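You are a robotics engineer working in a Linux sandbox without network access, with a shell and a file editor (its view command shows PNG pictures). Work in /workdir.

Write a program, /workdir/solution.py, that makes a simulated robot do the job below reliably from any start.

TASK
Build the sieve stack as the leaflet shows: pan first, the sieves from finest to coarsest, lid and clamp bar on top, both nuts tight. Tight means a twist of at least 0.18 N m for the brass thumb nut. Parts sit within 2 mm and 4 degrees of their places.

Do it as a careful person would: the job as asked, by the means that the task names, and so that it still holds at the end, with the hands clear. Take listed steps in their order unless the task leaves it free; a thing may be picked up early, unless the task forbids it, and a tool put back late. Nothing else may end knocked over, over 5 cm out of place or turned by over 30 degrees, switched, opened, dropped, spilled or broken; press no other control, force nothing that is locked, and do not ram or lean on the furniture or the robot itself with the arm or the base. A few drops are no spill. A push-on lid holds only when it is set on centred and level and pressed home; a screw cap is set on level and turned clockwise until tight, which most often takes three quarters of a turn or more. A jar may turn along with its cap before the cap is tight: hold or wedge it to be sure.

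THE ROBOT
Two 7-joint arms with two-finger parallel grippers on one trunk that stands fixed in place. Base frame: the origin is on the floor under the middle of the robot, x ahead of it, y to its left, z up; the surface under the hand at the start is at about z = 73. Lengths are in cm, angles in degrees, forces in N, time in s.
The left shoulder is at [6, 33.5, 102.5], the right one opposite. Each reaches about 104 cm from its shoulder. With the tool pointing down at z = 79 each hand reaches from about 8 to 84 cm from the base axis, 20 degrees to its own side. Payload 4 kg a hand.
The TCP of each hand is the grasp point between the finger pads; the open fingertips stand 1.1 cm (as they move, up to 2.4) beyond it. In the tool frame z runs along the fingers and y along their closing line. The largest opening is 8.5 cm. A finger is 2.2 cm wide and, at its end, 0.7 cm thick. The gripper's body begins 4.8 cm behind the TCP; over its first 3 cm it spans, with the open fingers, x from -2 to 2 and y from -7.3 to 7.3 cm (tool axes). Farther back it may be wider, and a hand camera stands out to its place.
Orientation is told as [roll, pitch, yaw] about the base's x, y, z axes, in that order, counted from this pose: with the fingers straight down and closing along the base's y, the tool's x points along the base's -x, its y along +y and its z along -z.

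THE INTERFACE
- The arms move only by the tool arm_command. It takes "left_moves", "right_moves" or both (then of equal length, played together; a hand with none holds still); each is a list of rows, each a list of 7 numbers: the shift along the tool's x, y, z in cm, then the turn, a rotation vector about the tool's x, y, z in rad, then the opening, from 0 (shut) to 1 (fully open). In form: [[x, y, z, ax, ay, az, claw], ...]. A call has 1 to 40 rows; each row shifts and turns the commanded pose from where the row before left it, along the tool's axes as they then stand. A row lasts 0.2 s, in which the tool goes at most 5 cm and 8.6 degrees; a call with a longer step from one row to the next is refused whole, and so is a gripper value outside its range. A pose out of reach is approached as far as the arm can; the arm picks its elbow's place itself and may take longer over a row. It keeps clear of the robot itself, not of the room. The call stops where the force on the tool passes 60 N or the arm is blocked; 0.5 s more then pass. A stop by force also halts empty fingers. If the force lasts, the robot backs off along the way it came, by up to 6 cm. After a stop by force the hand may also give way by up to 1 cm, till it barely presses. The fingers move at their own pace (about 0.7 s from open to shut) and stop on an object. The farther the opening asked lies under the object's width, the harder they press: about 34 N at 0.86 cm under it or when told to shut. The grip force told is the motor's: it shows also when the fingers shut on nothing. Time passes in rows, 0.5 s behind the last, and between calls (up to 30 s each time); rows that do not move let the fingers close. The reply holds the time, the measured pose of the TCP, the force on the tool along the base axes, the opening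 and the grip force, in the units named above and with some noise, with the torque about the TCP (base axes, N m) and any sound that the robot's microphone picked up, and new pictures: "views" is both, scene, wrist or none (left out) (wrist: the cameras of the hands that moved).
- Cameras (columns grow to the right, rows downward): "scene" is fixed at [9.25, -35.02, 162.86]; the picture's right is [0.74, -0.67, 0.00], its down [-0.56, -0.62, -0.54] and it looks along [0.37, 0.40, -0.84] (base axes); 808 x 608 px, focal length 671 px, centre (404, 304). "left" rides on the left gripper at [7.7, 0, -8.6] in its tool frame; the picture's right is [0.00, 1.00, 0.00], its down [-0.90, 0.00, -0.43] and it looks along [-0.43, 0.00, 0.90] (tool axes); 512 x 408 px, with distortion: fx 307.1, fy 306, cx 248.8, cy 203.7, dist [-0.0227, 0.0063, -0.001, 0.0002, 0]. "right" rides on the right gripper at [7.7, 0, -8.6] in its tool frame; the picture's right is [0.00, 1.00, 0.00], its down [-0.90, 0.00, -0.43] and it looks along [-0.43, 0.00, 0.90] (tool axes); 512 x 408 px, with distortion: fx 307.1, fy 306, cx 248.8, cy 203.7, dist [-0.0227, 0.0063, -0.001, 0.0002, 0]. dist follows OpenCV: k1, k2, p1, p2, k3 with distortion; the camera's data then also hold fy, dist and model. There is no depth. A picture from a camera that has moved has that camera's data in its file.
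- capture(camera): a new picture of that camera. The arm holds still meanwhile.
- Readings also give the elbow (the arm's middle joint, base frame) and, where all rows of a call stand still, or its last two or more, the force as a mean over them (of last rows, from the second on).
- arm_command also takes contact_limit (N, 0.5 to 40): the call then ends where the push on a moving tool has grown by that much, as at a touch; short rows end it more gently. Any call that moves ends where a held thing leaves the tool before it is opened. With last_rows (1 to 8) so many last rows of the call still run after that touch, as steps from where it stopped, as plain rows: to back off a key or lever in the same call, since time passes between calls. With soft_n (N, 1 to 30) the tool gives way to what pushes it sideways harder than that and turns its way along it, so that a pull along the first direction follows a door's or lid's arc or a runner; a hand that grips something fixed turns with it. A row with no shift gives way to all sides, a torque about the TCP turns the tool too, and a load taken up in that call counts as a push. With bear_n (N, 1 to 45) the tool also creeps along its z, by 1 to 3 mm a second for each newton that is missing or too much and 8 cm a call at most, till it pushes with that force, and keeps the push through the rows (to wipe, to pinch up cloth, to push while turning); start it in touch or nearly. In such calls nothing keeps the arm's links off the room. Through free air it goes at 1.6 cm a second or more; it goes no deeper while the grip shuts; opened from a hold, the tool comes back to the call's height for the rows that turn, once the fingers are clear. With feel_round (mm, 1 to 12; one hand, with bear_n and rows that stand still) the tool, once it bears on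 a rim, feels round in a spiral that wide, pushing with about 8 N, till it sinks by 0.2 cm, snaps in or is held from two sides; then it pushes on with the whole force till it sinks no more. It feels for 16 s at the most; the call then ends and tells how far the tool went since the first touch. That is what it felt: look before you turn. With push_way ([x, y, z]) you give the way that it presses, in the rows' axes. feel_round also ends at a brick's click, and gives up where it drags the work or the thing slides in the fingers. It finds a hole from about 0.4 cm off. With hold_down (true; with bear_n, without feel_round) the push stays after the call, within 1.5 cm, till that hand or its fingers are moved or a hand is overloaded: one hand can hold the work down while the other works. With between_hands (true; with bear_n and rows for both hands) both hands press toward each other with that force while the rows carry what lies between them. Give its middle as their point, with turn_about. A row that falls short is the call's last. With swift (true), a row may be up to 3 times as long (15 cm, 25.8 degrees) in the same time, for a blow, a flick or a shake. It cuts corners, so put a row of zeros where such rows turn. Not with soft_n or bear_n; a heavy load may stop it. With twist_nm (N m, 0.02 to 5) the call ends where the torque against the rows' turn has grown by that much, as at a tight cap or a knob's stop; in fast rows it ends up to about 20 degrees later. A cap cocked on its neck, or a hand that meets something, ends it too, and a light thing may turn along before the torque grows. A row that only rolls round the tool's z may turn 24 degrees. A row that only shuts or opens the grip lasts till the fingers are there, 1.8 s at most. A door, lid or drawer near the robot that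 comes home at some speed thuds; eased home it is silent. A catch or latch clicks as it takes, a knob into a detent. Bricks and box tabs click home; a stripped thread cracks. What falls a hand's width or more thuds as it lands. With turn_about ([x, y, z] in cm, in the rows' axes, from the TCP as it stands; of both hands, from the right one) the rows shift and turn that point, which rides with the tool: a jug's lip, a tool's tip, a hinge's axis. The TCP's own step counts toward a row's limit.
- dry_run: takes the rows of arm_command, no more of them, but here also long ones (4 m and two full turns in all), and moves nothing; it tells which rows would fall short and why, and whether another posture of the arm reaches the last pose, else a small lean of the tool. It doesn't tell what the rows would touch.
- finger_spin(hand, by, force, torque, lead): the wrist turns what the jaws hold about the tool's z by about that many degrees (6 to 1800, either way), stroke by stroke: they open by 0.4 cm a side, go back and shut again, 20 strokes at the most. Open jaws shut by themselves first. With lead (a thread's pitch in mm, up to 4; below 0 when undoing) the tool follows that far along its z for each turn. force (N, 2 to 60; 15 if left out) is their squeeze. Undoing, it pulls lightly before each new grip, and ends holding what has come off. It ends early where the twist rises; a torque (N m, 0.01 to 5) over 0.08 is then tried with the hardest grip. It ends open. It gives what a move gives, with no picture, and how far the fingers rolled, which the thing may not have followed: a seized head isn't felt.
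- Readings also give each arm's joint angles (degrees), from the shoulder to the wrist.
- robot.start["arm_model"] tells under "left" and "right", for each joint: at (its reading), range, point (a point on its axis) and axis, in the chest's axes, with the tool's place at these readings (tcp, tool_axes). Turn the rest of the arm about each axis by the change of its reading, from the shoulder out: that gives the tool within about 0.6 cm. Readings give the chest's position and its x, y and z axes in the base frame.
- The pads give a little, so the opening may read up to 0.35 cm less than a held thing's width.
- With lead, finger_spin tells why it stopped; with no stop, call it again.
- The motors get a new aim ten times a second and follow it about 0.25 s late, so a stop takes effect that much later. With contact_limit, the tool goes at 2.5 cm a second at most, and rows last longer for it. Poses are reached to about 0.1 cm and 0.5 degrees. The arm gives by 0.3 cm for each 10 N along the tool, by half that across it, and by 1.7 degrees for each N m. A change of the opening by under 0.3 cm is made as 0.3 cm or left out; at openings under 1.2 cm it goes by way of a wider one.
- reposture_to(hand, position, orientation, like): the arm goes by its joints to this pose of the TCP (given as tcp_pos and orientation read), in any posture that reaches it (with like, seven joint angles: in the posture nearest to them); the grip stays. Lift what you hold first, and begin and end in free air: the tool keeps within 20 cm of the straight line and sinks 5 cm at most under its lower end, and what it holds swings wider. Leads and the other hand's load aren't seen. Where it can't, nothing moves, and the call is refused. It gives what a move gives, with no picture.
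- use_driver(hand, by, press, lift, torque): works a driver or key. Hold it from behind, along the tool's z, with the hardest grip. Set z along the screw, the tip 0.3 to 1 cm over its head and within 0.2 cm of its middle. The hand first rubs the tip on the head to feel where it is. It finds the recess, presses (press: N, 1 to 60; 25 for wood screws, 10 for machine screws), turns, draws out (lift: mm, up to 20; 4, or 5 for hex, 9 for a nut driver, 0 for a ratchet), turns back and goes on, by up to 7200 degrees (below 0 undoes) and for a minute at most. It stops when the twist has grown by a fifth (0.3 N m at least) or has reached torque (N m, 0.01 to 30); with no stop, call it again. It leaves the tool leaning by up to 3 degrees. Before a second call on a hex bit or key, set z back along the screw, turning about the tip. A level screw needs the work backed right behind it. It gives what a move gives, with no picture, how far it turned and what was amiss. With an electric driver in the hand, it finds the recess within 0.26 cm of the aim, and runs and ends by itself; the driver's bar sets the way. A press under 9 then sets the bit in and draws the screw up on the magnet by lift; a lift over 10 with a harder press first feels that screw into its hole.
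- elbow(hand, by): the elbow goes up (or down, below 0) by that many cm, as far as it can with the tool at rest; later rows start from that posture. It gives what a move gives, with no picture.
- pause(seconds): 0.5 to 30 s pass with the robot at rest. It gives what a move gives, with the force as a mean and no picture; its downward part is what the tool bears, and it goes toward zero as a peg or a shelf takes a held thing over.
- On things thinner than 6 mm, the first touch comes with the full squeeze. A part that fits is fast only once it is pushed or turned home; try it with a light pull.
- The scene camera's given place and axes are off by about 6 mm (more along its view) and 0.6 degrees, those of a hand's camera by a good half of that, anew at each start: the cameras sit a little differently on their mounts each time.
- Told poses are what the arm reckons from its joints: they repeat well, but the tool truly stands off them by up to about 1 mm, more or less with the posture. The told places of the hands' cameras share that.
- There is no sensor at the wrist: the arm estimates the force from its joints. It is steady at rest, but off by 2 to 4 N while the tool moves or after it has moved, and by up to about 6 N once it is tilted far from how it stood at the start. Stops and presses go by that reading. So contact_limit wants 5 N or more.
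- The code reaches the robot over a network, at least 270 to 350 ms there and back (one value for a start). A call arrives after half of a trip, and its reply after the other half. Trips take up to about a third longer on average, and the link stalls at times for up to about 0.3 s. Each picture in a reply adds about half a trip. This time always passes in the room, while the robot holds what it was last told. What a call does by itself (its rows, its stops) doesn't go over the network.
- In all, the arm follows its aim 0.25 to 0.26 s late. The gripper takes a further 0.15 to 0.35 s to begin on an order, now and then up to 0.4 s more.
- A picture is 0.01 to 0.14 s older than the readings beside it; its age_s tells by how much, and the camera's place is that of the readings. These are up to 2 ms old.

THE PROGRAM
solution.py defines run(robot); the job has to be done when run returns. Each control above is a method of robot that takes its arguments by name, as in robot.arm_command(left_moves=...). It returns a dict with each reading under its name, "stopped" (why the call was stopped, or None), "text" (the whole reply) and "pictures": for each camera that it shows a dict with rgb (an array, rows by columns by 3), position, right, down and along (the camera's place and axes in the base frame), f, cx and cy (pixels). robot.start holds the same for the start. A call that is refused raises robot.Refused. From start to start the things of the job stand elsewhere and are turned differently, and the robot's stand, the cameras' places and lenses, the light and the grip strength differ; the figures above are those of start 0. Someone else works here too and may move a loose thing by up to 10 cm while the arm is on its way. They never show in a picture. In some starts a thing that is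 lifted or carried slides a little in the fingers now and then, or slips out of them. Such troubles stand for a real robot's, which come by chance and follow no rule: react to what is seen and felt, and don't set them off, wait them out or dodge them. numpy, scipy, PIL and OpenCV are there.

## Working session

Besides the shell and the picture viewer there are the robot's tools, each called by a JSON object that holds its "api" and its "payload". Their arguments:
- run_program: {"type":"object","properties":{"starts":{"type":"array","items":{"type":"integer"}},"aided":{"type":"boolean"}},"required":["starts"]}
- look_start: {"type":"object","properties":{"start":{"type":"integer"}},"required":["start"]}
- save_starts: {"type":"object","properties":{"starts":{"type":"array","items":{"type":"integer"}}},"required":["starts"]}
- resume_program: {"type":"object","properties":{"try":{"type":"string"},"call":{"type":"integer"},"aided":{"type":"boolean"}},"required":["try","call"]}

Start 0 reads:
time_s: 0.0
left_tcp_pos: [51.82, 16.38, 99.84]
left_orientation: [0.0, 0.0, 0.0]
left_force: [0.0, 0.0, 0.0]
left_wrist_torque: [0.0, 0.0, 0.0]
left_width: 8.51
left_grip_force: 0.2
left_joint angles: [-3.3, 31.6, -38.7, 79.9, 19.8, 75.3, 143.7]
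left_elbow: [27.6, 34.9, 138.5]
right_tcp_pos: [43.62, -32.28, 106.02]
right_orientation: [0.0, 0.0, 0.3]
right_force: [0.0, 0.0, 0.0]
right_wrist_torque: [0.0, 0.0, 0.0]
right_width: 8.51
right_grip_force: 0.1
right_joint angles: [-52.3, 36.5, -92.1, 91.8, 36.5, 89.8, 139.7]
right_elbow: [20.11, -53.1, 136.7]
chest position: [0.01, 0.01, 102.47]
chest axes: [[1.0, 0.0004, 0.0], [-0.0004, 1.0, 0.0], [0.0, 0.0, 1.0]]
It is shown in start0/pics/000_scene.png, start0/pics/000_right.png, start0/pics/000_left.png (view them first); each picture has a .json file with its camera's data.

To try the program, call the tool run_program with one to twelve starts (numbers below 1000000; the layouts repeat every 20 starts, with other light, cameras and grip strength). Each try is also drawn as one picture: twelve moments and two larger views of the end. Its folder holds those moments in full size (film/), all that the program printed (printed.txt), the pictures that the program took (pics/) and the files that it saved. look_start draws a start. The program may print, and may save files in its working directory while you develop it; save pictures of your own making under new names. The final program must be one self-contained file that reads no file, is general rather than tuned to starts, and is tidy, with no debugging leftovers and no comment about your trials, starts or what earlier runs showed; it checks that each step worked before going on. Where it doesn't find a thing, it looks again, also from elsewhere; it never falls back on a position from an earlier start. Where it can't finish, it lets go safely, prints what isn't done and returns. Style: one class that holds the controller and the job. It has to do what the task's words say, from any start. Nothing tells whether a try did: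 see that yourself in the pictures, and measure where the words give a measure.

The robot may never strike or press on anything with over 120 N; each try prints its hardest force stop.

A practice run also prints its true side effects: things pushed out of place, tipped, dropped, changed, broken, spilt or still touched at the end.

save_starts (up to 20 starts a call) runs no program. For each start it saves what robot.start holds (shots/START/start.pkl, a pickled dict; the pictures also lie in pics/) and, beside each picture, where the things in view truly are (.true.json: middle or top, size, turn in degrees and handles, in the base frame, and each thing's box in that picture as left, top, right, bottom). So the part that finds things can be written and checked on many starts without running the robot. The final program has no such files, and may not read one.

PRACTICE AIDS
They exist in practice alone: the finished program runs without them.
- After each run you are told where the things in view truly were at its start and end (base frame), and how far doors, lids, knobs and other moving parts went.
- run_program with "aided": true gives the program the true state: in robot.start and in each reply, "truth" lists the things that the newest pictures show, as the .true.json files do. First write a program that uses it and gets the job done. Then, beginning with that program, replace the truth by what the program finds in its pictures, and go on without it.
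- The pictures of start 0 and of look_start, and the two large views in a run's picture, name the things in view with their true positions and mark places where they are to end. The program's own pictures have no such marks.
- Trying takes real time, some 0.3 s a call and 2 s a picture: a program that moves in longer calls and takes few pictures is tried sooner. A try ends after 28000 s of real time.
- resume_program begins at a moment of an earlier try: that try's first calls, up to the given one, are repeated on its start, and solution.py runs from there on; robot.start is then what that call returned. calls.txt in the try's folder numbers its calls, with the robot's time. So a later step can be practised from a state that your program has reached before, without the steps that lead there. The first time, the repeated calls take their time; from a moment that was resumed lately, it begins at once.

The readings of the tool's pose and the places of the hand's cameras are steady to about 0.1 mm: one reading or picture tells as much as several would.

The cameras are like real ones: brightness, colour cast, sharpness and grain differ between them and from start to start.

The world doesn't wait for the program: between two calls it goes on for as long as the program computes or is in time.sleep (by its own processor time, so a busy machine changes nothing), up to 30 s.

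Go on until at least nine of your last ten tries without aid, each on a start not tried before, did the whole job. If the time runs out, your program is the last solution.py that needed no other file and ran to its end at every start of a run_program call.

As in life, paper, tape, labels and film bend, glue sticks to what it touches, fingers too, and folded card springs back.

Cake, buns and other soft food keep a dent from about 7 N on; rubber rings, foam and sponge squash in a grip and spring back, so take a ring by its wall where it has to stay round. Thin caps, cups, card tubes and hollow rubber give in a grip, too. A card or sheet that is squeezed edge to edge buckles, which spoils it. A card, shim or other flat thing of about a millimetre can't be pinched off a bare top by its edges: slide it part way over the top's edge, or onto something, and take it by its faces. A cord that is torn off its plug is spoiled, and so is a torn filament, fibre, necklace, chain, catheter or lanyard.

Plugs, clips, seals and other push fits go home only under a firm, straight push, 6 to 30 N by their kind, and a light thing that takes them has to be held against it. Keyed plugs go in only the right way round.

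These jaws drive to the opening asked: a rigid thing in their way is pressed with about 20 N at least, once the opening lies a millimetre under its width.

```bash
cd /workdir && ls -laR . | head -50 && for f in start0/pics/*.json; do echo $f; cat $f; echo; done; nproc; free -g; python3 -c "import numpy, scipy, cv2, PIL, sys; print(numpy.__version__, scipy.__version__, cv2.__version__, PIL.__version__, sys.version)"
```

```text
.:
total 16
drwxr-xr-x  4 agent agent 4096 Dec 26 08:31 .
drwxr-xr-x 22 root  root  4096 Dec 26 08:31 ..
drwxr-xr-x  2 agent agent 4096 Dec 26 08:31 pics
drwxr-xr-x  3 agent agent 4096 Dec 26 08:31 start0

./pics:
total 8
drwxr-xr-x 2 agent agent 4096 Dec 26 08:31 .
drwxr-xr-x 4 agent agent 4096 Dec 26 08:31 ..

./start0:
total 12
drwxr-xr-x 3 agent agent 4096 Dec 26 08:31 .
drwxr-xr-x 4 agent agent 4096 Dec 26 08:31 ..
drwxr-xr-x 2 agent agent 4096 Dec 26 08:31 pics

./start0/pics:
total 1232
drwxr-xr-x 2 agent agent   4096 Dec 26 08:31 .
drwxr-xr-x 3 agent agent   4096 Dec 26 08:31 ..
-rw-r--r-- 1 agent agent    271 Jan  1  1970 000_left.json
-rw-r--r-- 1 agent agent 255673 Jan  1  1970 000_left.png
-rw-r--r-- 1 agent agent    271 Jan  1  1970 000_right.json
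-rw-r--r-- 1 agent agent 248622 Jan  1  1970 000_right.png
-rw-r--r-- 1 agent agent    194 Jan  1  1970 000_scene.json
-rw-r--r-- 1 agent agent 731471 Jan  1  1970 000_scene.png
start0/pics/000_left.json
{"position": [44.15, 16.43, 108.39], "right": [0.0001, 1.0, 0.0013], "down": [0.9026, -0.0006, 0.4306], "along": [0.4306, 0.0012, -0.9026], "f": 307.1, "cx": 248.8, "cy": 203.7, "fy": 306.0, "dist": [-0.0227, 0.0063, -0.001, 0.0002, 0], "model": "radial", "age_s": 0.019}
start0/pics/000_right.json
{"position": [36.05, -32.41, 114.62], "right": [-0.0041, 1.0, 0.0001], "down": [0.9025, 0.0037, 0.4305], "along": [0.4305, 0.0019, -0.9026], "f": 307.1, "cx": 248.8, "cy": 203.7, "fy": 306.0, "dist": [-0.0227, 0.0063, -0.001, 0.0002, 0], "model": "radial", "age_s": 0.04}
start0/pics/000_scene.json
{"position": [9.25, -35.02, 162.86], "right": [0.7423, -0.67, 0.0], "down": [-0.5618, -0.6224, -0.5449], "along": [0.3651, 0.4045, -0.8385], "f": 671.3, "cx": 404.0, "cy": 304.0, "age_s": 0.027}
2
               total        used        free      shared  buff/cache   available
Mem:               3           0           3           0           0           3
Swap:              0           0           0
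2.3.5 1.16.1 4.12.0 12.3.0 3.13.15 (main, Aug  5 2026, 12:25:43) [GCC 15.3.0]
```

View /workdir/start0/pics/000_scene.png

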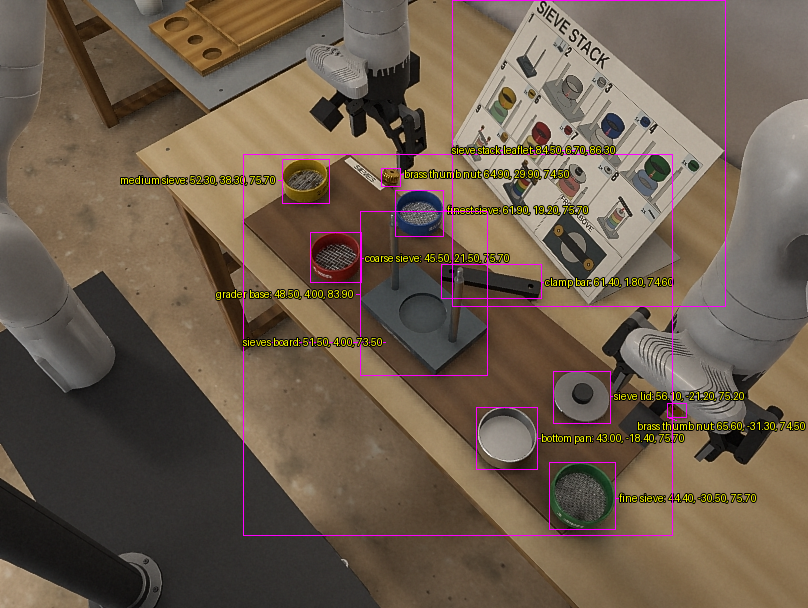

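View /workdir/start0/pics/000_right.png

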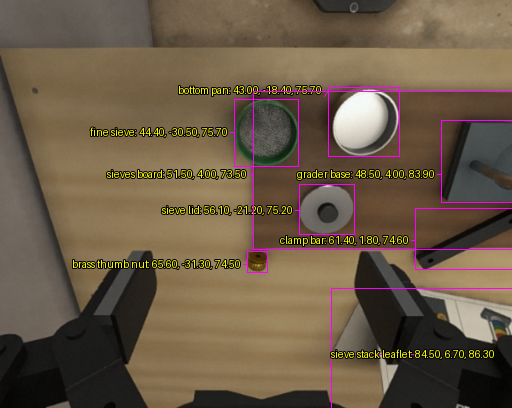

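View /workdir/start0/pics/000_left.png

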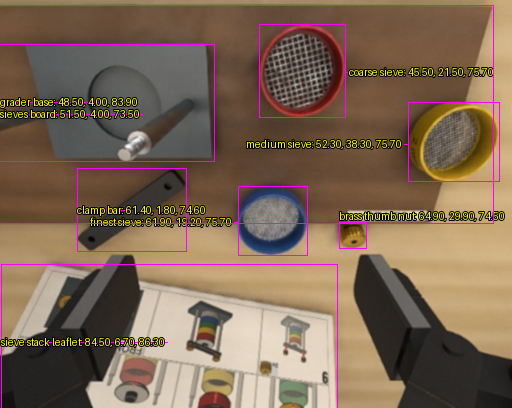

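{"api": "save_starts", "payload": {"starts": [0,1,2,3,4,5,6,7,8,9,10,11,12,13,14,15,16,17,18,19]}}

```text
shots/0: start.pkl, pics/000_scene.true.json, pics/000_right.true.json, pics/000_left.true.json
shots/1: start.pkl, pics/000_scene.true.json, pics/000_right.true.json, pics/000_left.true.json
shots/2: start.pkl, pics/000_scene.true.json, pics/000_right.true.json, pics/000_left.true.json
shots/3: start.pkl, pics/000_scene.true.json, pics/000_right.true.json, pics/000_left.true.json
shots/4: start.pkl, pics/000_scene.true.json, pics/000_right.true.json, pics/000_left.true.json
shots/5: start.pkl, pics/000_scene.true.json, pics/000_right.true.json, pics/000_left.true.json
shots/6: start.pkl, pics/000_scene.true.json, pics/000_right.true.json, pics/000_left.true.json
shots/7: start.pkl, pics/000_scene.true.json, pics/000_right.true.json, pics/000_left.true.json
shots/8: start.pkl, pics/000_scene.true.json, pics/000_right.true.json, pics/000_left.true.json
shots/9: start.pkl, pics/000_scene.true.json, pics/000_right.true.json, pics/000_left.true.json
shots/10: start.pkl, pics/000_scene.true.json, pics/000_right.true.json, pics/000_left.true.json
shots/11: start.pkl, pics/000_scene.true.json, pics/000_right.true.json, pics/000_left.true.json
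shots/12: start.pkl, pics/000_scene.true.json, pics/000_right.true.json, pics/000_left.true.json
shots/13: start.pkl, pics/000_scene.true.json, pics/000_right.true.json, pics/000_left.true.json
shots/14: start.pkl, pics/000_scene.true.json, pics/000_right.true.json, pics/000_left.true.json
shots/15: start.pkl, pics/000_scene.true.json, pics/000_right.true.json, pics/000_left.true.json
shots/16: start.pkl, pics/000_scene.true.json, pics/000_right.true.json, pics/000_left.true.json
shots/17: start.pkl, pics/000_scene.true.json, pics/000_right.true.json, pics/000_left.true.json
shots/18: start.pkl, pics/000_scene.true.json, pics/000_right.true.json, pics/000_left.true.json
shots/19: start.pkl, pics/000_scene.true.json, pics/000_right.true.json, pics/000_left.true.json
```

```bash
cd /workdir && ls -R shots/0 && cat shots/0/pics/000_scene.true.json && python3 -c "
import pickle
s=pickle.load(open('shots/0/start.pkl','rb'))
for k,v in s.items():
    if k=='pictures':
        for c,p in v.items():
            print(c,{kk:(vv if kk!='rgb' else vv.shape) for kk,vv in p.items()})
    else: print(k,repr(v))
"
```

```text
shots/0:
pics
start.pkl

shots/0/pics:
000_left.json
000_left.png
000_left.true.json
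000_right.json
000_right.png
000_right.true.json
000_scene.json
000_scene.png
000_scene.true.json
{"time_s": 0.0, "things": [{"name": "bottom pan", "centre": [43.0, -18.4, 75.7], "size": [8.0, 8.0, 3.4], "yaw": 19.0, "tilt": 0, "foot_top_z": [74.0, 77.4], "box": [476, 407, 537, 469]}, {"name": "finest sieve", "centre": [61.9, 19.2, 75.7], "size": [8.0, 8.0, 3.4], "yaw": 8.0, "tilt": 0, "foot_top_z": [74.0, 77.4], "box": [395, 190, 443, 236]}, {"name": "fine sieve", "centre": [44.4, -30.5, 75.7], "size": [8.0, 8.0, 3.4], "yaw": 107.0, "tilt": 0, "foot_top_z": [74.0, 77.4], "box": [549, 462, 615, 529]}, {"name": "medium sieve", "centre": [52.3, 38.3, 75.7], "size": [8.0, 8.0, 3.4], "yaw": -161.0, "tilt": 0, "foot_top_z": [74.0, 77.4], "box": [282, 159, 329, 203]}, {"name": "coarse sieve", "centre": [45.5, 21.5, 75.7], "size": [8.0, 8.0, 3.4], "yaw": -75.0, "tilt": 0, "foot_top_z": [74.0, 77.4], "box": [310, 232, 361, 282]}, {"name": "sieve lid", "centre": [56.1, -21.2, 75.2], "size": [8.0, 8.0, 2.4], "yaw": 59.0, "tilt": 0, "foot_top_z": [74.0, 76.4], "box": [553, 371, 610, 423]}, {"name": "clamp bar", "centre": [61.4, 1.8, 74.6], "size": [16.0, 2.6, 1.2], "yaw": -55.0, "tilt": 0, "foot_top_z": [74.0, 75.2], "box": [441, 264, 541, 298]}, {"name": "brass thumb nut", "centre": [64.9, 29.9, 74.5], "size": [3.1, 3.1, 2.0], "yaw": 148.0, "tilt": 23, "foot_top_z": [72.8, 76.2], "box": [381, 168, 400, 186]}, {"name": "brass thumb nut", "centre": [65.6, -31.3, 74.5], "size": [3.1, 3.1, 2.0], "yaw": 82.0, "tilt": 91, "foot_top_z": [72.6, 76.4], "box": [667, 403, 686, 417]}, {"name": "grader base", "centre": [48.5, 4.0, 83.9], "size": [17.0, 11.0, 19.8], "yaw": -90.0, "tilt": 0, "foot_top_z": [74.0, 93.8], "box": [360, 211, 487, 375]}, {"name": "sieves board", "centre": [51.5, 4.0,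 73.5], "size": [72.0, 24.0, 1.0], "yaw": -90.0, "tilt": 0, "foot_top_z": [73.0, 74.0], "box": [243, 154, 672, 535]}, {"name": "sieve stack leaflet", "centre": [84.5, 6.7, 86.3], "size": [42.0, 19.3, 26.5], "yaw": -103.0, "tilt": 0, "foot_top_z": [73.0, 99.5], "box": [452, 0, 725, 306]}]}stopped None
text 'time_s: 0.0\nleft_tcp_pos: [51.82, 16.38, 99.84]\nleft_orientation: [0.0, 0.0, 0.0]\nleft_force: [0.0, 0.0, 0.0]\nleft_wrist_torque: [0.0, 0.0, 0.0]\nleft_width: 8.51\nleft_grip_force: 0.2\nleft_joint angles: [-3.3, 31.6, -38.7, 79.9, 19.8, 75.3, 143.7]\nleft_elbow: [27.6, 34.9, 138.5]\nright_tcp_pos: [43.62, -32.28, 106.02]\nright_orientation: [0.0, 0.0, 0.3]\nright_force: [0.0, 0.0, 0.0]\nright_wrist_torque: [0.0, 0.0, 0.0]\nright_width: 8.51\nright_grip_force: 0.1\nright_joint angles: [-52.3, 36.5, -92.1, 91.8, 36.5, 89.8, 139.7]\nright_elbow: [20.11, -53.1, 136.7]\nchest position: [0.01, 0.01, 102.47]\nchest axes: [[1.0, 0.0004, 0.0], [-0.0004, 1.0, 0.0], [0.0, 0.0, 1.0]]'
time_s 0.0
left_tcp_pos [51.82, 16.38, 99.84]
left_orientation [0.0, 0.0, 0.0]
left_force [0.0, 0.0, 0.0]
left_wrist_torque [0.0, 0.0, 0.0]
left_width 8.51
left_grip_force 0.2
left_joint angles [-3.3, 31.6, -38.7, 79.9, 19.8, 75.3, 143.7]
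left_elbow [27.6, 34.9, 138.5]
right_tcp_pos [43.62, -32.28, 106.02]
right_orientation [0.0, 0.0, 0.3]
right_force [0.0, 0.0, 0.0]
right_wrist_torque [0.0, 0.0, 0.0]
right_width 8.51
right_grip_force 0.1
right_joint angles [-52.3, 36.5, -92.1, 91.8, 36.5, 89.8, 139.7]
right_elbow [20.11, -53.1, 136.7]
chest position [0.01, 0.01, 102.47]
chest axes [[1.0, 0.0004, 0.0], [-0.0004, 1.0, 0.0], [0.0, 0.0, 1.0]]
scene {'position': array([  9.25, -35.02, 162.86]), 'right': array([ 0.7423, -0.67  ,  0.    ]), 'down': array([-0.5618, -0.6224, -0.5449]), 'along': array([ 0.3651,  0.4045, -0.8385]), 'f': 671.3, 'cx': 404.0, 'cy': 304.0, 'age_s': 0.027, 'rgb': (608, 808, 3)}
right {'position': array([ 36.05, -32.41, 114.62]), 'right': array([-4.1e-03,  1.0e+00,  1.0e-04]), 'down': array([0.9025, 0.0037, 0.4305]), 'along': array([ 0.4305,  0.0019, -0.9026]), 'f': 307.1, 'cx': 248.8, 'cy': 203.7, 'fy': 306.0, 'dist': array([-0.0227,  0.0063, -0.001 ,  0.0002,  0.    ]), 'model': 'radial', 'age_s': 0.04, 'rgb': (408, 512, 3)}
left {'position': array([ 44.15,  16.43, 108.39]), 'right': array([1.0e-04, 1.0e+00, 1.3e-03]), 'down': array([ 9.026e-01, -6.000e-04,  4.306e-01]), 'along': array([ 0.4306,  0.0012, -0.9026]), 'f': 307.1, 'cx': 248.8, 'cy': 203.7, 'fy': 306.0, 'dist': array([-0.0227,  0.0063, -0.001 ,  0.0002,  0.    ]), 'model': 'radial', 'age_s': 0.019, 'rgb': (408, 512, 3)}
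arm_model {'left': {'at': [-3.25, 31.59, -38.74, 79.89, 19.83, 75.33, 143.69], 'range': [[-175.0, 175.0], [-126.0, 126.0], [-175.0, 175.0], [2.0, 145.0], [-175.0, 175.0], [-117.0, 117.0], [-175.0, 175.0]], 'point': [[6.0, 33.0, -12.84], [5.97, 33.54, 0.0], [16.94, 34.8, 17.92], [27.63, 34.91, 36.05], [43.57, 22.46, 30.99], [51.82, 16.38, 28.31], [51.82, 16.36, 11.57]], 'axis': [[0.0, 0.0, -1.0], [-0.0568, 0.9984, 0.0], [0.523, 0.0297, 0.8518], [0.4879, 0.809, -0.3278], [0.7798, -0.5727, -0.2528], [0.592, 0.8059, 0.0005], [0.0007, 0.0001, -1.0]], 'slides': [False, False, False, False, False, False, False], 'tcp': [51.83, 16.37, -2.64], 'tool_axes': [[-1.0, -0.0002, -0.0007], [-0.0002, 1.0, 0.0001], [0.0007, 0.0001, -1.0]]}, 'right': {'at': [-52.27, 36.49, -92.12, 91.82, 36.52, 89.79, 139.75], 'range': [[-175.0, 175.0], [-126.0, 126.0], [-175.0, 175.0], [2.0, 145.0], [-175.0, 175.0], [-117.0, 117.0], [-175.0, 175.0]], 'point': [[6.0, -33.0, -12.84], [5.58, -33.33, 0.0], [12.73, -43.61, 16.91], [20.05, -53.12, 34.21], [35.56, -39.19, 34.51], [43.6, -32.29, 34.48], [43.61, -32.29, 17.73]], 'axis': [[0.0, 0.0, 1.0], [0.7909, 0.6119, 0.0], [-0.3639, 0.4703, -0.804], [-0.5209, 0.6128, 0.5942], [-0.7602, -0.6496, 0.0035], [-0.6496, 0.7602, -0.0011], [-0.0008, 0.0008, 1.0]], 'slides': [False, False, False, False, False, False, False], 'tcp': [43.62, -32.3, 3.53], 'tool_axes': [[-1.0, -0.0045, -0.0008], [-0.0045, 1.0, -0.0008], [0.0008, -0.0008, -1.0]]}}
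```

View /workdir/shots/0/pics/000_scene.png

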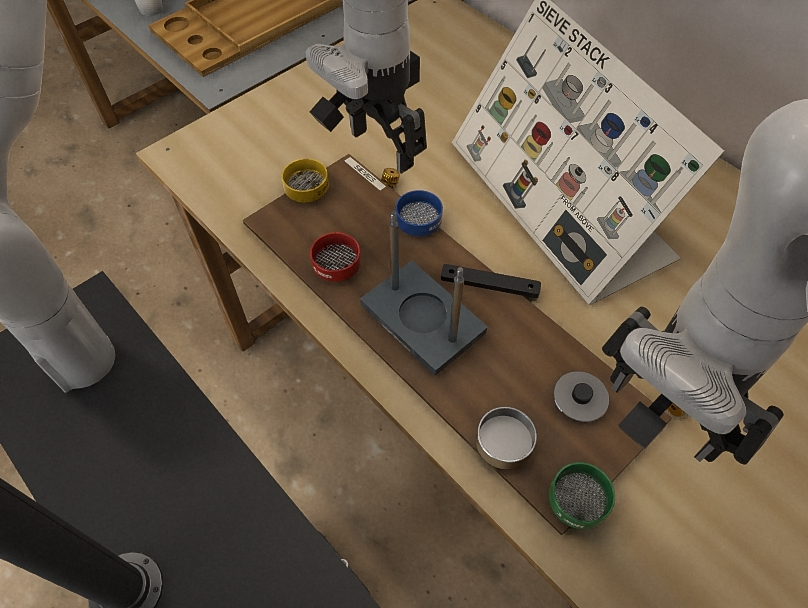

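```bash
cd /workdir && python3 -c "
import json,pickle
for i in range(20):
    th={}
    s=pickle.load(open(f'shots/{i}/start.pkl','rb'))
    print('---',i, s['left_tcp_pos'], s['left_orientation'], s['right_tcp_pos'], s['right_orientation'], s['chest position'], s['pictures']['scene']['position'], s['pictures']['scene']['f'], s['pictures']['left']['f'], s['pictures']['right']['f'])
    seen=set()
    for c in ['scene','left','right']:
        t=json.load(open(f'shots/{i}/pics/000_{c}.true.json'))
        for x in t['things']:
            key=(x['name'],tuple(x['centre']))
            if key in seen: continue
            seen.add(key)
            print('  ',c[0],x['name'],x['centre'],x['size'],x['yaw'],x['tilt'], {k:v for k,v in x.items() if k not in ('name','centre','size','yaw','tilt','box','foot_top_z')} or '')
"
```

```text
--- 0 [51.82, 16.38, 99.84] [0.0, 0.0, 0.0] [43.62, -32.28, 106.02] [0.0, 0.0, 0.3] [0.01, 0.01, 102.47] [  9.25 -35.02 162.86] 671.3 307.1 307.1
   s bottom pan [43.0, -18.4, 75.7] [8.0, 8.0, 3.4] 19.0 0 
   s finest sieve [61.9, 19.2, 75.7] [8.0, 8.0, 3.4] 8.0 0 
   s fine sieve [44.4, -30.5, 75.7] [8.0, 8.0, 3.4] 107.0 0 
   s medium sieve [52.3, 38.3, 75.7] [8.0, 8.0, 3.4] -161.0 0 
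   s coarse sieve [45.5, 21.5, 75.7] [8.0, 8.0, 3.4] -75.0 0 
   s sieve lid [56.1, -21.2, 75.2] [8.0, 8.0, 2.4] 59.0 0 
   s clamp bar [61.4, 1.8, 74.6] [16.0, 2.6, 1.2] -55.0 0 
   s brass thumb nut [64.9, 29.9, 74.5] [3.1, 3.1, 2.0] 148.0 23 
   s brass thumb nut [65.6, -31.3, 74.5] [3.1, 3.1, 2.0] 82.0 91 
   s grader base [48.5, 4.0, 83.9] [17.0, 11.0, 19.8] -90.0 0 
   s sieves board [51.5, 4.0, 73.5] [72.0, 24.0, 1.0] -90.0 0 
   s sieve stack leaflet [84.5, 6.7, 86.3] [42.0, 19.3, 26.5] -103.0 0 
--- 1 [45.37, 7.39, 108.24] [0.0, 0.0, 0.0] [47.7, -40.09, 109.08] [0.0, -0.2, -0.1] [0.0, -0.0, 102.48] [  7.98  74.08 137.28] 666.4 307.1 307.1
   s bottom pan [52.3, -36.6, 75.7] [8.0, 8.0, 3.4] 81.0 0 
   s finest sieve [51.1, 21.5, 75.7] [8.0, 8.0, 3.4] 147.0 0 
   s fine sieve [36.9, -33.8, 75.7] [8.0, 8.0, 3.4] -3.0 0 
   s medium sieve [36.4, 36.5, 75.4] [8.0, 8.0, 3.4] 67.0 13 
   s coarse sieve [38.5, 14.2, 75.7] [8.0, 8.0, 3.4] -98.0 0 
   s sieve lid [58.1, -20.3, 75.2] [8.0, 8.0, 2.4] 92.0 0 
   s clamp bar [58.3, -3.6, 74.6] [16.0, 2.6, 1.2] 96.0 0 
   s brass thumb nut [38.8, 27.7, 75.0] [3.1, 3.1, 2.0] 80.0 0 
   s brass thumb nut [50.6, -23.0, 75.0] [3.1, 3.1, 2.0] 89.0 0 
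   s grader base [43.5, -1.0, 83.9] [17.0, 11.0, 19.8] -90.0 0 
   s sieves board [46.5, -1.0, 73.5] [72.0, 24.0, 1.0] -90.0 0 
   s sieve stack leaflet [76.7, -5.2, 86.3] [42.0, 19.3, 26.5] -83.0 0 
--- 2 [41.51, 19.84, 108.42] [0.0, 0.0, 0.1] [42.49, -17.55, 106.46] [0.0, 0.1, 0.2] [0.01, -0.01, 102.47] [-12.83 106.57 156.57] 835.2 307.1 307.1
   s bottom pan [50.2, -23.1, 75.5] [8.0, 8.0, 3.4] -3.0 14 
   s finest sieve [66.6, 32.3, 75.7] [8.0, 8.0, 3.4] 99.0 0 
   s fine sieve [67.2, -21.5, 75.7] [8.0, 8.0, 3.4] 155.0 0 
   s medium sieve [60.3, 52.1, 75.3] [8.0, 8.0, 3.4] -59.0 11 
   s coarse sieve [50.5, 31.5, 75.7] [8.0, 8.0, 3.4] -75.0 0 
   s sieve lid [67.8, -1.0, 75.2] [8.0, 8.0, 2.4] 166.0 0 
   s clamp bar [65.0, 14.0, 74.6] [16.0, 2.6, 1.2] -90.0 0 
   s brass thumb nut [66.7, 41.3, 75.0] [3.1, 3.1, 2.0] -115.0 0 
   s brass thumb nut [64.8, -12.0, 75.0] [3.1, 3.1, 2.0] -155.0 0 
   s grader base [53.5, 14.0, 83.9] [17.0, 11.0, 19.8] -90.0 0 
   s sieves board [56.5, 14.0, 73.5] [72.0, 24.0, 1.0] -90.0 0 
--- 3 [44.42, 11.92, 103.77] [0.0, 0.0, 0.0] [40.59, -21.61, 109.64] [0.0, -0.1, -0.1] [-0.01, 0.01, 102.49] [ 32.13  62.73 154.4 ] 682.4 307.1 307.1
   s bottom pan [50.5, -20.0, 75.7] [8.0, 8.0, 3.4] -87.0 0 
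   s finest sieve [71.1, 19.3, 75.7] [8.0, 8.0, 3.4] -76.0 0 
   s fine sieve [54.5, -34.0, 75.7] [8.0, 8.0, 3.4] -26.0 0 
   s medium sieve [63.3, 37.1, 75.3] [8.0, 8.0, 3.4] -19.0 11 
   s coarse sieve [56.6, 17.6, 75.7] [8.0, 8.0, 3.4] 92.0 0 
   s sieve lid [63.4, -21.1, 75.2] [8.0, 8.0, 2.4] -108.0 0 
   s clamp bar [71.3, -4.6, 74.6] [16.0, 2.6, 1.2] -113.0 0 
   s brass thumb nut [59.9, 25.2, 75.0] [3.1, 3.1, 2.0] -169.0 0 
   s brass thumb nut [72.1, -27.6, 75.0] [3.1, 3.1, 2.0] 161.0 0 
   s grader base [58.5, -1.0, 83.9] [17.0, 11.0, 19.8] -90.0 0 
   s sieves board [61.5, -1.0, 73.5] [72.0, 24.0, 1.0] -90.0 0 
--- 4 [43.49, 14.85, 104.9] [0.0, 0.0, 0.0] [46.57, -28.07, 106.23] [-0.1, -0.1, -0.2] [-0.01, -0.01, 102.46] [ 13.48  -1.88 180.1 ] 750.9 307.1 307.1
   s bottom pan [47.7, -12.6, 75.7] [8.0, 8.0, 3.4] 47.0 0 
   s finest sieve [68.3, 23.3, 75.7] [8.0, 8.0, 3.4] -113.0 0 
   s fine sieve [43.4, -31.1, 75.5] [8.0, 8.0, 3.4] -41.0 14 
   s medium sieve [50.8, 38.0, 75.7] [8.0, 8.0, 3.4] 119.0 0 
   s coarse sieve [44.9, 25.5, 75.7] [8.0, 8.0, 3.4] 150.0 0 
   s sieve lid [68.2, -16.6, 75.2] [8.0, 8.0, 2.4] 5.0 0 
   s clamp bar [68.9, 1.7, 74.5] [16.0, 2.6, 1.2] 105.0 16 
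   s brass thumb nut [59.8, 39.5, 75.0] [3.1, 3.1, 2.0] -74.0 0 
   s brass thumb nut [57.7, -34.1, 74.5] [3.1, 3.1, 2.0] 12.0 90 
   s grader base [53.5, 4.0, 83.9] [17.0, 11.0, 19.8] -90.0 0 
   s sieves board [56.5, 4.0, 73.5] [72.0, 24.0, 1.0] -90.0 0 
--- 5 [37.32, 5.04, 103.2] [0.0, 0.0, 0.1] [45.03, -30.39, 109.67] [0.0, 0.0, 0.1] [0.02, -0.01, 102.5] [  6.27  76.72 137.06] 785.4 307.1 307.1
   s bottom pan [52.1, -25.2, 75.7] [8.0, 8.0, 3.4] 172.0 0 
   s finest sieve [51.6, 22.8, 75.7] [8.0, 8.0, 3.4] -148.0 0 
   s fine sieve [33.4, -23.0, 75.7] [8.0, 8.0, 3.4] 58.0 0 
   s medium sieve [46.5, 41.8, 75.4] [8.0, 8.0, 3.4] 177.0 12 
   s coarse sieve [33.5, 25.3, 75.7] [8.0, 8.0, 3.4] 0.0 0 
   s sieve lid [39.6, -10.7, 75.2] [8.0, 8.0, 2.4] 95.0 0 
   s clamp bar [50.9, -0.2, 74.6] [16.0, 2.6, 1.2] 85.0 0 
   s brass thumb nut [37.7, 34.8, 75.0] [3.1, 3.1, 2.0] -137.0 0 
   s brass thumb nut [31.0, -33.2, 74.5] [3.1, 3.1, 2.0] 67.0 25 
   s grader base [38.5, 4.0, 83.9] [17.0, 11.0, 19.8] -90.0 0 
   s sieves board [41.5, 4.0, 73.5] [72.0, 24.0, 1.0] -90.0 0 
   s sieve stack leaflet [71.0, 2.6, 86.3] [42.0, 19.3, 26.5] -89.0 0 
--- 6 [42.16, 18.38, 106.65] [0.0, 0.0, 0.0] [48.0, -25.54, 100.88] [0.0, 0.0, 0.0] [-0.02, 0.02, 102.49] [  2.13 -28.58 159.6 ] 686.4 307.1 307.1
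   s bottom pan [38.6, -7.3, 75.5] [8.0, 8.0, 3.4] 140.0 15 
   s finest sieve [61.2, 24.2, 75.7] [8.0, 8.0, 3.4] 175.0 0 
   s fine sieve [38.6, -20.2, 75.5] [8.0, 8.0, 3.4] 56.0 14 
   s medium sieve [41.2, 43.7, 75.7] [8.0, 8.0, 3.4] 56.0 0 
   s coarse sieve [45.1, 29.8, 75.7] [8.0, 8.0, 3.4] 27.0 0 
   s sieve lid [52.6, -9.3, 75.2] [8.0, 8.0, 2.4] -15.0 0 
   s clamp bar [60.0, 9.0, 74.6] [16.0, 2.6, 1.2] -90.0 0 
   s brass thumb nut [53.4, 40.7, 75.0] [3.1, 3.1, 2.0] -124.0 0 
   s brass thumb nut [61.0, -23.7, 75.0] [3.1, 3.1, 2.0] -19.0 0 
   s grader base [48.5, 9.0, 83.9] [17.0, 11.0, 19.8] -90.0 0 
   s sieves board [51.5, 9.0, 73.5] [72.0, 24.0, 1.0] -90.0 0 
--- 7 [51.22, 18.12, 101.82] [-0.1, -0.1, 0.0] [50.98, -18.83, 104.01] [0.0, -0.1, 0.0] [0.01, 0.01, 102.48] [ -1.85 -36.43 156.97] 712.8 307.1 307.1
   s bottom pan [57.0, -25.6, 75.7] [8.0, 8.0, 3.4] 124.0 0 
   s finest sieve [57.6, 29.2, 75.7] [8.0, 8.0, 3.4] -178.0 0 
   s fine sieve [39.0, -11.4, 75.6] [8.0, 8.0, 3.4] 84.0 17 
   s medium sieve [47.0, 46.4, 75.4] [8.0, 8.0, 3.4] 124.0 13 
   s coarse sieve [38.2, 32.4, 75.4] [8.0, 8.0, 3.4] 149.0 13 
   s sieve lid [53.0, -7.2, 75.2] [8.0, 8.0, 2.4] -7.0 0 
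   s clamp bar [60.0, 9.0, 74.6] [16.0, 2.6, 1.2] -90.0 0 
   s brass thumb nut [57.8, 40.3, 75.0] [3.1, 3.1, 2.0] -73.0 0 
   s brass thumb nut [41.5, -27.9, 74.6] [3.1, 3.1, 2.0] 72.0 32 
   s grader base [48.5, 9.0, 83.9] [17.0, 11.0, 19.8] -90.0 0 
   s sieves board [51.5, 9.0, 73.5] [72.0, 24.0, 1.0] -90.0 0 
   s sieve stack leaflet [86.2, 7.9, 86.3] [42.0, 19.3, 26.5] -88.0 0 
--- 8 [43.97, 13.49, 109.62] [0.0, -0.1, 0.0] [45.51, -29.75, 102.92] [0.1, -0.1, 0.0] [0.0, 0.01, 102.48] [  5.98  97.96 157.19] 835.2 307.1 307.1
   s bottom pan [46.6, -11.7, 75.7] [8.0, 8.0, 3.4] 63.0 0 
   s finest sieve [62.0, 25.0, 75.7] [8.0, 8.0, 3.4] -86.0 0 
   s fine sieve [50.6, -31.8, 75.7] [8.0, 8.0, 3.4] 22.0 0 
   s medium sieve [47.6, 37.5, 75.7] [8.0, 8.0, 3.4] -58.0 0 
   s coarse sieve [45.3, 20.6, 75.7] [8.0, 8.0, 3.4] 4.0 0 
   s sieve lid [61.9, -16.8, 75.2] [8.0, 8.0, 2.4] -73.0 0 
   s clamp bar [68.1, 5.9, 74.6] [16.0, 2.6, 1.2] -70.0 0 
   s brass thumb nut [66.8, 37.9, 75.0] [3.1, 3.1, 2.0] -31.0 0 
   s brass thumb nut [63.3, -31.6, 75.0] [3.1, 3.1, 2.0] 90.0 0 
   s grader base [53.5, 4.0, 83.9] [17.0, 11.0, 19.8] -90.0 0 
   s sieves board [56.5, 4.0, 73.5] [72.0, 24.0, 1.0] -90.0 0 
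--- 9 [50.81, 19.32, 102.2] [0.0, 0.0, 0.1] [50.56, -19.84, 102.51] [0.0, 0.0, 0.1] [0.0, 0.0, 102.5] [-43.73  92.79 201.82] 835.2 307.1 307.1
   s bottom pan [57.3, -6.1, 75.7] [8.0, 8.0, 3.4] -76.0 0 
   s finest sieve [48.6, 24.7, 75.5] [8.0, 8.0, 3.4] 105.0 15 
   s fine sieve [50.9, -19.3, 75.7] [8.0, 8.0, 3.4] -60.0 0 
   s medium sieve [66.8, 46.6, 75.4] [8.0, 8.0, 3.4] 86.0 12 
   s coarse sieve [50.7, 38.3, 75.7] [8.0, 8.0, 3.4] 106.0 0 
   s sieve lid [70.0, -8.0, 75.2] [8.0, 8.0, 2.4] -18.0 0 
   s clamp bar [70.0, 9.0, 74.6] [16.0, 2.6, 1.2] -90.0 0 
   s brass thumb nut [75.5, 35.5, 74.5] [3.1, 3.1, 2.0] 85.0 90 
   s brass thumb nut [60.5, -18.0, 75.0] [3.1, 3.1, 2.0] 164.0 0 
   s grader base [58.5, 9.0, 83.9] [17.0, 11.0, 19.8] -90.0 0 
   s sieves board [61.5, 9.0, 73.5] [72.0, 24.0, 1.0] -90.0 0 
--- 10 [44.86, 10.03, 107.48] [0.0, 0.0, 0.0] [52.96, -33.6, 101.33] [0.1, -0.1, 0.1] [-0.01, 0.0, 102.47] [-17.36 -41.66 192.72] 835.2 307.1 307.1
   s bottom pan [44.5, -20.4, 75.7] [8.0, 8.0, 3.4] 17.0 0 
   s finest sieve [49.0, 18.4, 75.7] [8.0, 8.0, 3.4] -102.0 0 
   s fine sieve [38.6, -32.8, 75.7] [8.0, 8.0, 3.4] -139.0 0 
   s medium sieve [37.8, 37.5, 75.3] [8.0, 8.0, 3.4] -145.0 10 
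   s coarse sieve [35.5, 14.9, 75.7] [8.0, 8.0, 3.4] 177.0 0 
   s sieve lid [57.3, -20.9, 75.2] [8.0, 8.0, 2.4] -95.0 0 
   s clamp bar [58.8, 3.1, 74.6] [16.0, 2.6, 1.2] 123.0 10 
   s brass thumb nut [51.0, 36.9, 74.0] [3.1, 3.1, 2.0] 112.0 0 
   s brass thumb nut [53.8, -32.9, 75.0] [3.1, 3.1, 2.0] -140.0 0 
   s grader base [43.5, -1.0, 83.9] [17.0, 11.0, 19.8] -90.0 0 
   s sieves board [46.5, -1.0, 73.5] [72.0, 24.0, 1.0] -90.0 0 
   s sieve stack leaflet [78.3, 0.2, 86.3] [42.0, 19.3, 26.5] -96.0 0 
--- 11 [37.45, 3.75, 104.76] [-0.1, 0.0, 0.0] [46.77, -41.82, 107.08] [-0.1, -0.2, 0.1] [-0.0, 0.0, 102.49] [ 36.41  66.76 138.95] 634.9 307.1 307.1
   s bottom pan [52.4, -25.4, 75.7] [8.0, 8.0, 3.4] -88.0 0 
   s finest sieve [64.5, 11.7, 75.7] [8.0, 8.0, 3.4] 24.0 0 
   s fine sieve [53.2, -37.8, 75.7] [8.0, 8.0, 3.4] -166.0 0 
   s medium sieve [70.6, 26.2, 75.7] [8.0, 8.0, 3.4] 128.0 0 
   s coarse sieve [50.6, 11.1, 75.7] [8.0, 8.0, 3.4] 80.0 0 
   s sieve lid [66.3, -28.5, 75.2] [8.0, 8.0, 2.4] -166.0 0 
   s clamp bar [73.3, -10.0, 74.6] [16.0, 2.6, 1.2] -118.0 0 
   s brass thumb nut [54.8, 32.3, 74.0] [3.1, 3.1, 2.0] -155.0 0 
   s brass thumb nut [69.7, -36.8, 75.0] [3.1, 3.1, 2.0] -73.0 0 
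   s grader base [58.5, -6.0, 83.9] [17.0, 11.0, 19.8] -90.0 0 
   s sieves board [61.5, -6.0, 73.5] [72.0, 24.0, 1.0] -90.0 0 
--- 12 [43.66, 14.52, 110.08] [0.0, 0.0, 0.0] [41.38, -20.06, 108.73] [0.1, 0.0, 0.0] [0.01, -0.01, 102.48] [ 19.93  71.39 143.18] 681.4 307.1 307.1
   s bottom pan [54.8, -11.7, 75.7] [8.0, 8.0, 3.4] -108.0 0 
   s finest sieve [66.9, 27.4, 75.7] [8.0, 8.0, 3.4] 176.0 0 
   s fine sieve [62.5, -28.6, 75.7] [8.0, 8.0, 3.4] 174.0 0 
   s medium sieve [52.5, 41.3, 75.4] [8.0, 8.0, 3.4] -27.0 13 
   s coarse sieve [49.7, 19.5, 75.7] [8.0, 8.0, 3.4] 70.0 0 
   s sieve lid [72.9, -12.0, 75.2] [8.0, 8.0, 2.4] -59.0 0 
   s clamp bar [70.0, 4.0, 74.6] [16.0, 2.6, 1.2] -90.0 0 
   s brass thumb nut [66.4, 40.9, 74.6] [3.1, 3.1, 2.0] 115.0 32 
   s brass thumb nut [70.7, -24.0, 75.0] [3.1, 3.1, 2.0] 134.0 0 
   s grader base [58.5, 4.0, 83.9] [17.0, 11.0, 19.8] -90.0 0 
   s sieves board [61.5, 4.0, 73.5] [72.0, 24.0, 1.0] -90.0 0 
--- 13 [43.69, 14.13, 109.79] [-0.1, 0.0, 0.0] [45.27, -30.06, 107.88] [0.0, -0.1, 0.0] [0.01, 0.0, 102.48] [ 15.06  72.79 145.25] 650.0 307.1 307.1
   s bottom pan [33.9, -12.6, 75.6] [8.0, 8.0, 3.4] -156.0 16 
   s finest sieve [58.3, 18.9, 75.7] [8.0, 8.0, 3.4] 5.0 0 
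   s fine sieve [59.4, -28.3, 75.5] [8.0, 8.0, 3.4] -32.0 15 
   s medium sieve [36.2, 32.9, 75.7] [8.0, 8.0, 3.4] 24.0 0 
   s coarse sieve [40.5, 21.5, 75.7] [8.0, 8.0, 3.4] -75.0 0 
   s sieve lid [56.7, -16.4, 75.2] [8.0, 8.0, 2.4] 79.0 0 
   s clamp bar [58.4, 0.6, 74.6] [16.0, 2.6, 1.2] 137.0 0 
   s brass thumb nut [53.5, 36.7, 75.0] [3.1, 3.1, 2.0] -23.0 0 
   s brass thumb nut [50.2, -30.6, 75.0] [3.1, 3.1, 2.0] -75.0 0 
   s grader base [43.5, 4.0, 83.9] [17.0, 11.0, 19.8] -90.0 0 
   s sieves board [46.5, 4.0, 73.5] [72.0, 24.0, 1.0] -90.0 0 
--- 14 [47.27, 26.79, 103.5] [0.0, 0.0, 0.0] [44.58, -11.19, 108.21] [0.0, 0.0, 0.0] [-0.01, -0.01, 102.5] [  6.11 111.59 151.96] 835.2 307.1 307.1
   s bottom pan [53.4, -1.0, 75.7] [8.0, 8.0, 3.4] 5.0 0 
   s finest sieve [74.2, 31.4, 75.6] [8.0, 8.0, 3.4] 175.0 16 
   s fine sieve [66.9, -5.7, 75.7] [8.0, 8.0, 3.4] 158.0 0 
   s medium sieve [56.3, 45.2, 75.7] [8.0, 8.0, 3.4] -111.0 0 
   s coarse sieve [48.3, 31.3, 75.5] [8.0, 8.0, 3.4] -93.0 13 
   s sieve lid [68.2, -22.7, 75.1] [8.0, 8.0, 2.4] -15.0 15 
   s clamp bar [72.7, 14.0, 74.6] [16.0, 2.6, 1.2] 145.0 0 
   s brass thumb nut [74.7, 43.0, 74.5] [3.1, 3.1, 2.0] 107.0 26 
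   s brass thumb nut [54.3, -13.6, 75.0] [3.1, 3.1, 2.0] -16.0 0 
   s grader base [58.5, 14.0, 83.9] [17.0, 11.0, 19.8] -90.0 0 
   s sieves board [61.5, 14.0, 73.5] [72.0, 24.0, 1.0] -90.0 0 
--- 15 [49.88, 21.77, 101.17] [0.0, -0.1, 0.1] [51.35, -17.82, 104.1] [0.0, 0.0, 0.0] [0.0, 0.0, 102.47] [ 52.45  71.64 157.1 ] 579.4 307.1 307.1
   s bottom pan [60.9, -6.8, 75.7] [8.0, 8.0, 3.4] 25.0 0 
   s finest sieve [62.4, 32.7, 75.7] [8.0, 8.0, 3.4] -132.0 0 
   s fine sieve [58.9, -22.6, 75.7] [8.0, 8.0, 3.4] 13.0 0 
   s medium sieve [64.5, 46.1, 75.5] [8.0, 8.0, 3.4] -113.0 14 
   s coarse sieve [50.3, 27.1, 75.7] [8.0, 8.0, 3.4] 13.0 0 
   s sieve lid [74.7, -6.7, 75.0] [8.0, 8.0, 2.4] -150.0 13 
   s clamp bar [73.6, 13.4, 74.6] [16.0, 2.6, 1.2] -56.0 10 
   s brass thumb nut [74.7, 37.1, 74.5] [3.1, 3.1, 2.0] -27.0 26 
   s brass thumb nut [72.3, -17.6, 75.0] [3.1, 3.1, 2.0] 30.0 0 
   s grader base [58.5, 9.0, 83.9] [17.0, 11.0, 19.8] -90.0 0 
   s sieves board [61.5, 9.0, 73.5] [72.0, 24.0, 1.0] -90.0 0 
--- 16 [54.91, 37.4, 99.85] [0.0, 0.0, 0.0] [45.18, -8.71, 106.27] [0.1, -0.1, 0.1] [-0.0, 0.01, 102.49] [-10.02  86.96 112.88] 830.9 307.1 307.1
   s bottom pan [34.5, -6.5, 75.7] [8.0, 8.0, 3.4] -4.0 0 
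   s finest sieve [51.1, 30.0, 75.7] [8.0, 8.0, 3.4] 139.0 0 
   s fine sieve [35.0, -19.1, 75.7] [8.0, 8.0, 3.4] 122.0 0 
   s medium sieve [35.2, 45.8, 75.7] [8.0, 8.0, 3.4] 176.0 0 
   s coarse sieve [33.9, 30.3, 75.7] [8.0, 8.0, 3.4] -108.0 0 
   s sieve lid [54.5, -5.8, 75.0] [8.0, 8.0, 2.4] 115.0 14 
   s clamp bar [51.4, 12.6, 74.6] [16.0, 2.6, 1.2] 77.0 0 
   s brass thumb nut [54.5, 41.0, 74.6] [3.1, 3.1, 2.0] -58.0 30 
   s brass thumb nut [29.9, 2.1, 75.0] [3.1, 3.1, 2.0] -37.0 0 
   s grader base [38.5, 14.0, 83.9] [17.0, 11.0, 19.8] -90.0 0 
   s sieves board [41.5, 14.0, 73.5] [72.0, 24.0, 1.0] -90.0 0 
   s sieve stack leaflet [76.1, 9.2, 86.3] [42.0, 19.3, 26.5] -79.0 0 
--- 17 [43.73, 14.21, 107.33] [0.0, 0.0, 0.0] [52.61, -34.11, 101.05] [0.0, -0.1, 0.0] [-0.02, 0.01, 102.48] [-17.92 -28.8  154.88] 793.0 307.1 307.1
   s bottom pan [40.5, -13.5, 75.7] [8.0, 8.0, 3.4] -90.0 0 
   s finest sieve [54.6, 20.6, 75.7] [8.0, 8.0, 3.4] -57.0 0 
   s fine sieve [35.0, -24.4, 75.7] [8.0, 8.0, 3.4] 23.0 0 
   s medium sieve [44.9, 42.9, 75.2] [8.0, 8.0, 3.4] 14.0 9 
   s coarse sieve [36.4, 21.9, 75.7] [8.0, 8.0, 3.4] -85.0 0 
   s sieve lid [54.6, -29.6, 75.2] [8.0, 8.0, 2.4] -27.0 0 
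   s clamp bar [55.0, 4.0, 74.6] [16.0, 2.6, 1.2] -90.0 0 
   s brass thumb nut [56.6, 38.5, 75.0] [3.1, 3.1, 2.0] 9.0 0 
   s brass thumb nut [44.8, -24.1, 75.0] [3.1, 3.1, 2.0] 101.0 0 
   s grader base [43.5, 4.0, 83.9] [17.0, 11.0, 19.8] -90.0 0 
   s sieves board [46.5, 4.0, 73.5] [72.0, 24.0, 1.0] -90.0 0 
   s sieve stack leaflet [78.1, 2.9, 86.3] [42.0, 19.3, 26.5] -104.0 0 
--- 18 [45.42, 6.99, 104.04] [0.0, 0.0, 0.0] [42.86, -33.51, 109.95] [0.0, -0.1, -0.1] [0.01, -0.0, 102.47] [ 12.62  63.03 139.9 ] 753.5 307.1 307.1
   s bottom pan [50.5, -23.5, 75.7] [8.0, 8.0, 3.4] -90.0 0 
   s finest sieve [45.8, 30.6, 75.6] [8.0, 8.0, 3.4] -176.0 16 
   s fine sieve [46.7, -35.2, 75.7] [8.0, 8.0, 3.4] 85.0 0 
   s medium sieve [60.3, 31.1, 75.5] [8.0, 8.0, 3.4] -75.0 14 
   s coarse sieve [47.6, 12.2, 75.7] [8.0, 8.0, 3.4] 4.0 0 
   s sieve lid [59.2, -41.4, 75.2] [8.0, 8.0, 2.4] 124.0 0 
   s clamp bar [67.5, -3.8, 74.6] [16.0, 2.6, 1.2] -117.0 0 
   s brass thumb nut [59.8, 19.6, 75.0] [3.1, 3.1, 2.0] 79.0 0 
   s brass thumb nut [69.8, -22.7, 74.5] [3.1, 3.1, 2.0] 154.0 24 
   s grader base [53.5, -6.0, 83.9] [17.0, 11.0, 19.8] -90.0 0 
   s sieves board [56.5, -6.0, 73.5] [72.0, 24.0, 1.0] -90.0 0 
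--- 19 [37.56, -2.09, 109.08] [0.0, 0.0, 0.0] [45.59, -43.02, 104.77] [0.0, 0.0, 0.0] [0.0, -0.0, 102.47] [ 11.33  68.25 136.79] 655.1 307.1 307.1
   s bottom pan [33.6, -24.9, 75.5] [8.0, 8.0, 3.4] -5.0 15 
   s finest sieve [56.8, 11.1, 75.7] [8.0, 8.0, 3.4] 105.0 0 
   s fine sieve [38.3, -41.6, 75.7] [8.0, 8.0, 3.4] -28.0 0 
   s medium sieve [38.6, 31.1, 75.5] [8.0, 8.0, 3.4] -157.0 14 
   s coarse sieve [43.5, 8.6, 75.7] [8.0, 8.0, 3.4] 104.0 0 
   s sieve lid [46.1, -21.9, 75.2] [8.0, 8.0, 2.4] -173.0 0 
   s clamp bar [55.0, -6.0, 74.6] [16.0, 2.6, 1.2] -90.0 0 
   s brass thumb nut [50.5, 28.7, 75.0] [3.1, 3.1, 2.0] -150.0 0 
   s brass thumb nut [41.3, -32.9, 75.0] [3.1, 3.1, 2.0] -119.0 0 
   s grader base [43.5, -6.0, 83.9] [17.0, 11.0, 19.8] -90.0 0 
   s sieves board [46.5, -6.0, 73.5] [72.0, 24.0, 1.0] -90.0 0 
```

```bash
cd /workdir && mkdir -p view && python3 -c "
import cv2, numpy as np
for g in range(0,20,4):
    ims=[cv2.imread(f'shots/{i}/pics/000_scene.png') for i in range(g,g+4)]
    for k,im in enumerate(ims): cv2.putText(im,str(g+k),(10,30),0,1,(0,255,255),2)
    cv2.imwrite(f'view/m{g}.png',np.vstack([np.hstack(ims[:2]),np.hstack(ims[2:])]))
im=cv2.imread('shots/0/pics/000_scene.png')
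cv2.imwrite('view/leaf.png',cv2.resize(im[0:310,440:730],None,fx=4,fy=4,interpolation=cv2.INTER_CUBIC))
"
```

```text
(no output)
```

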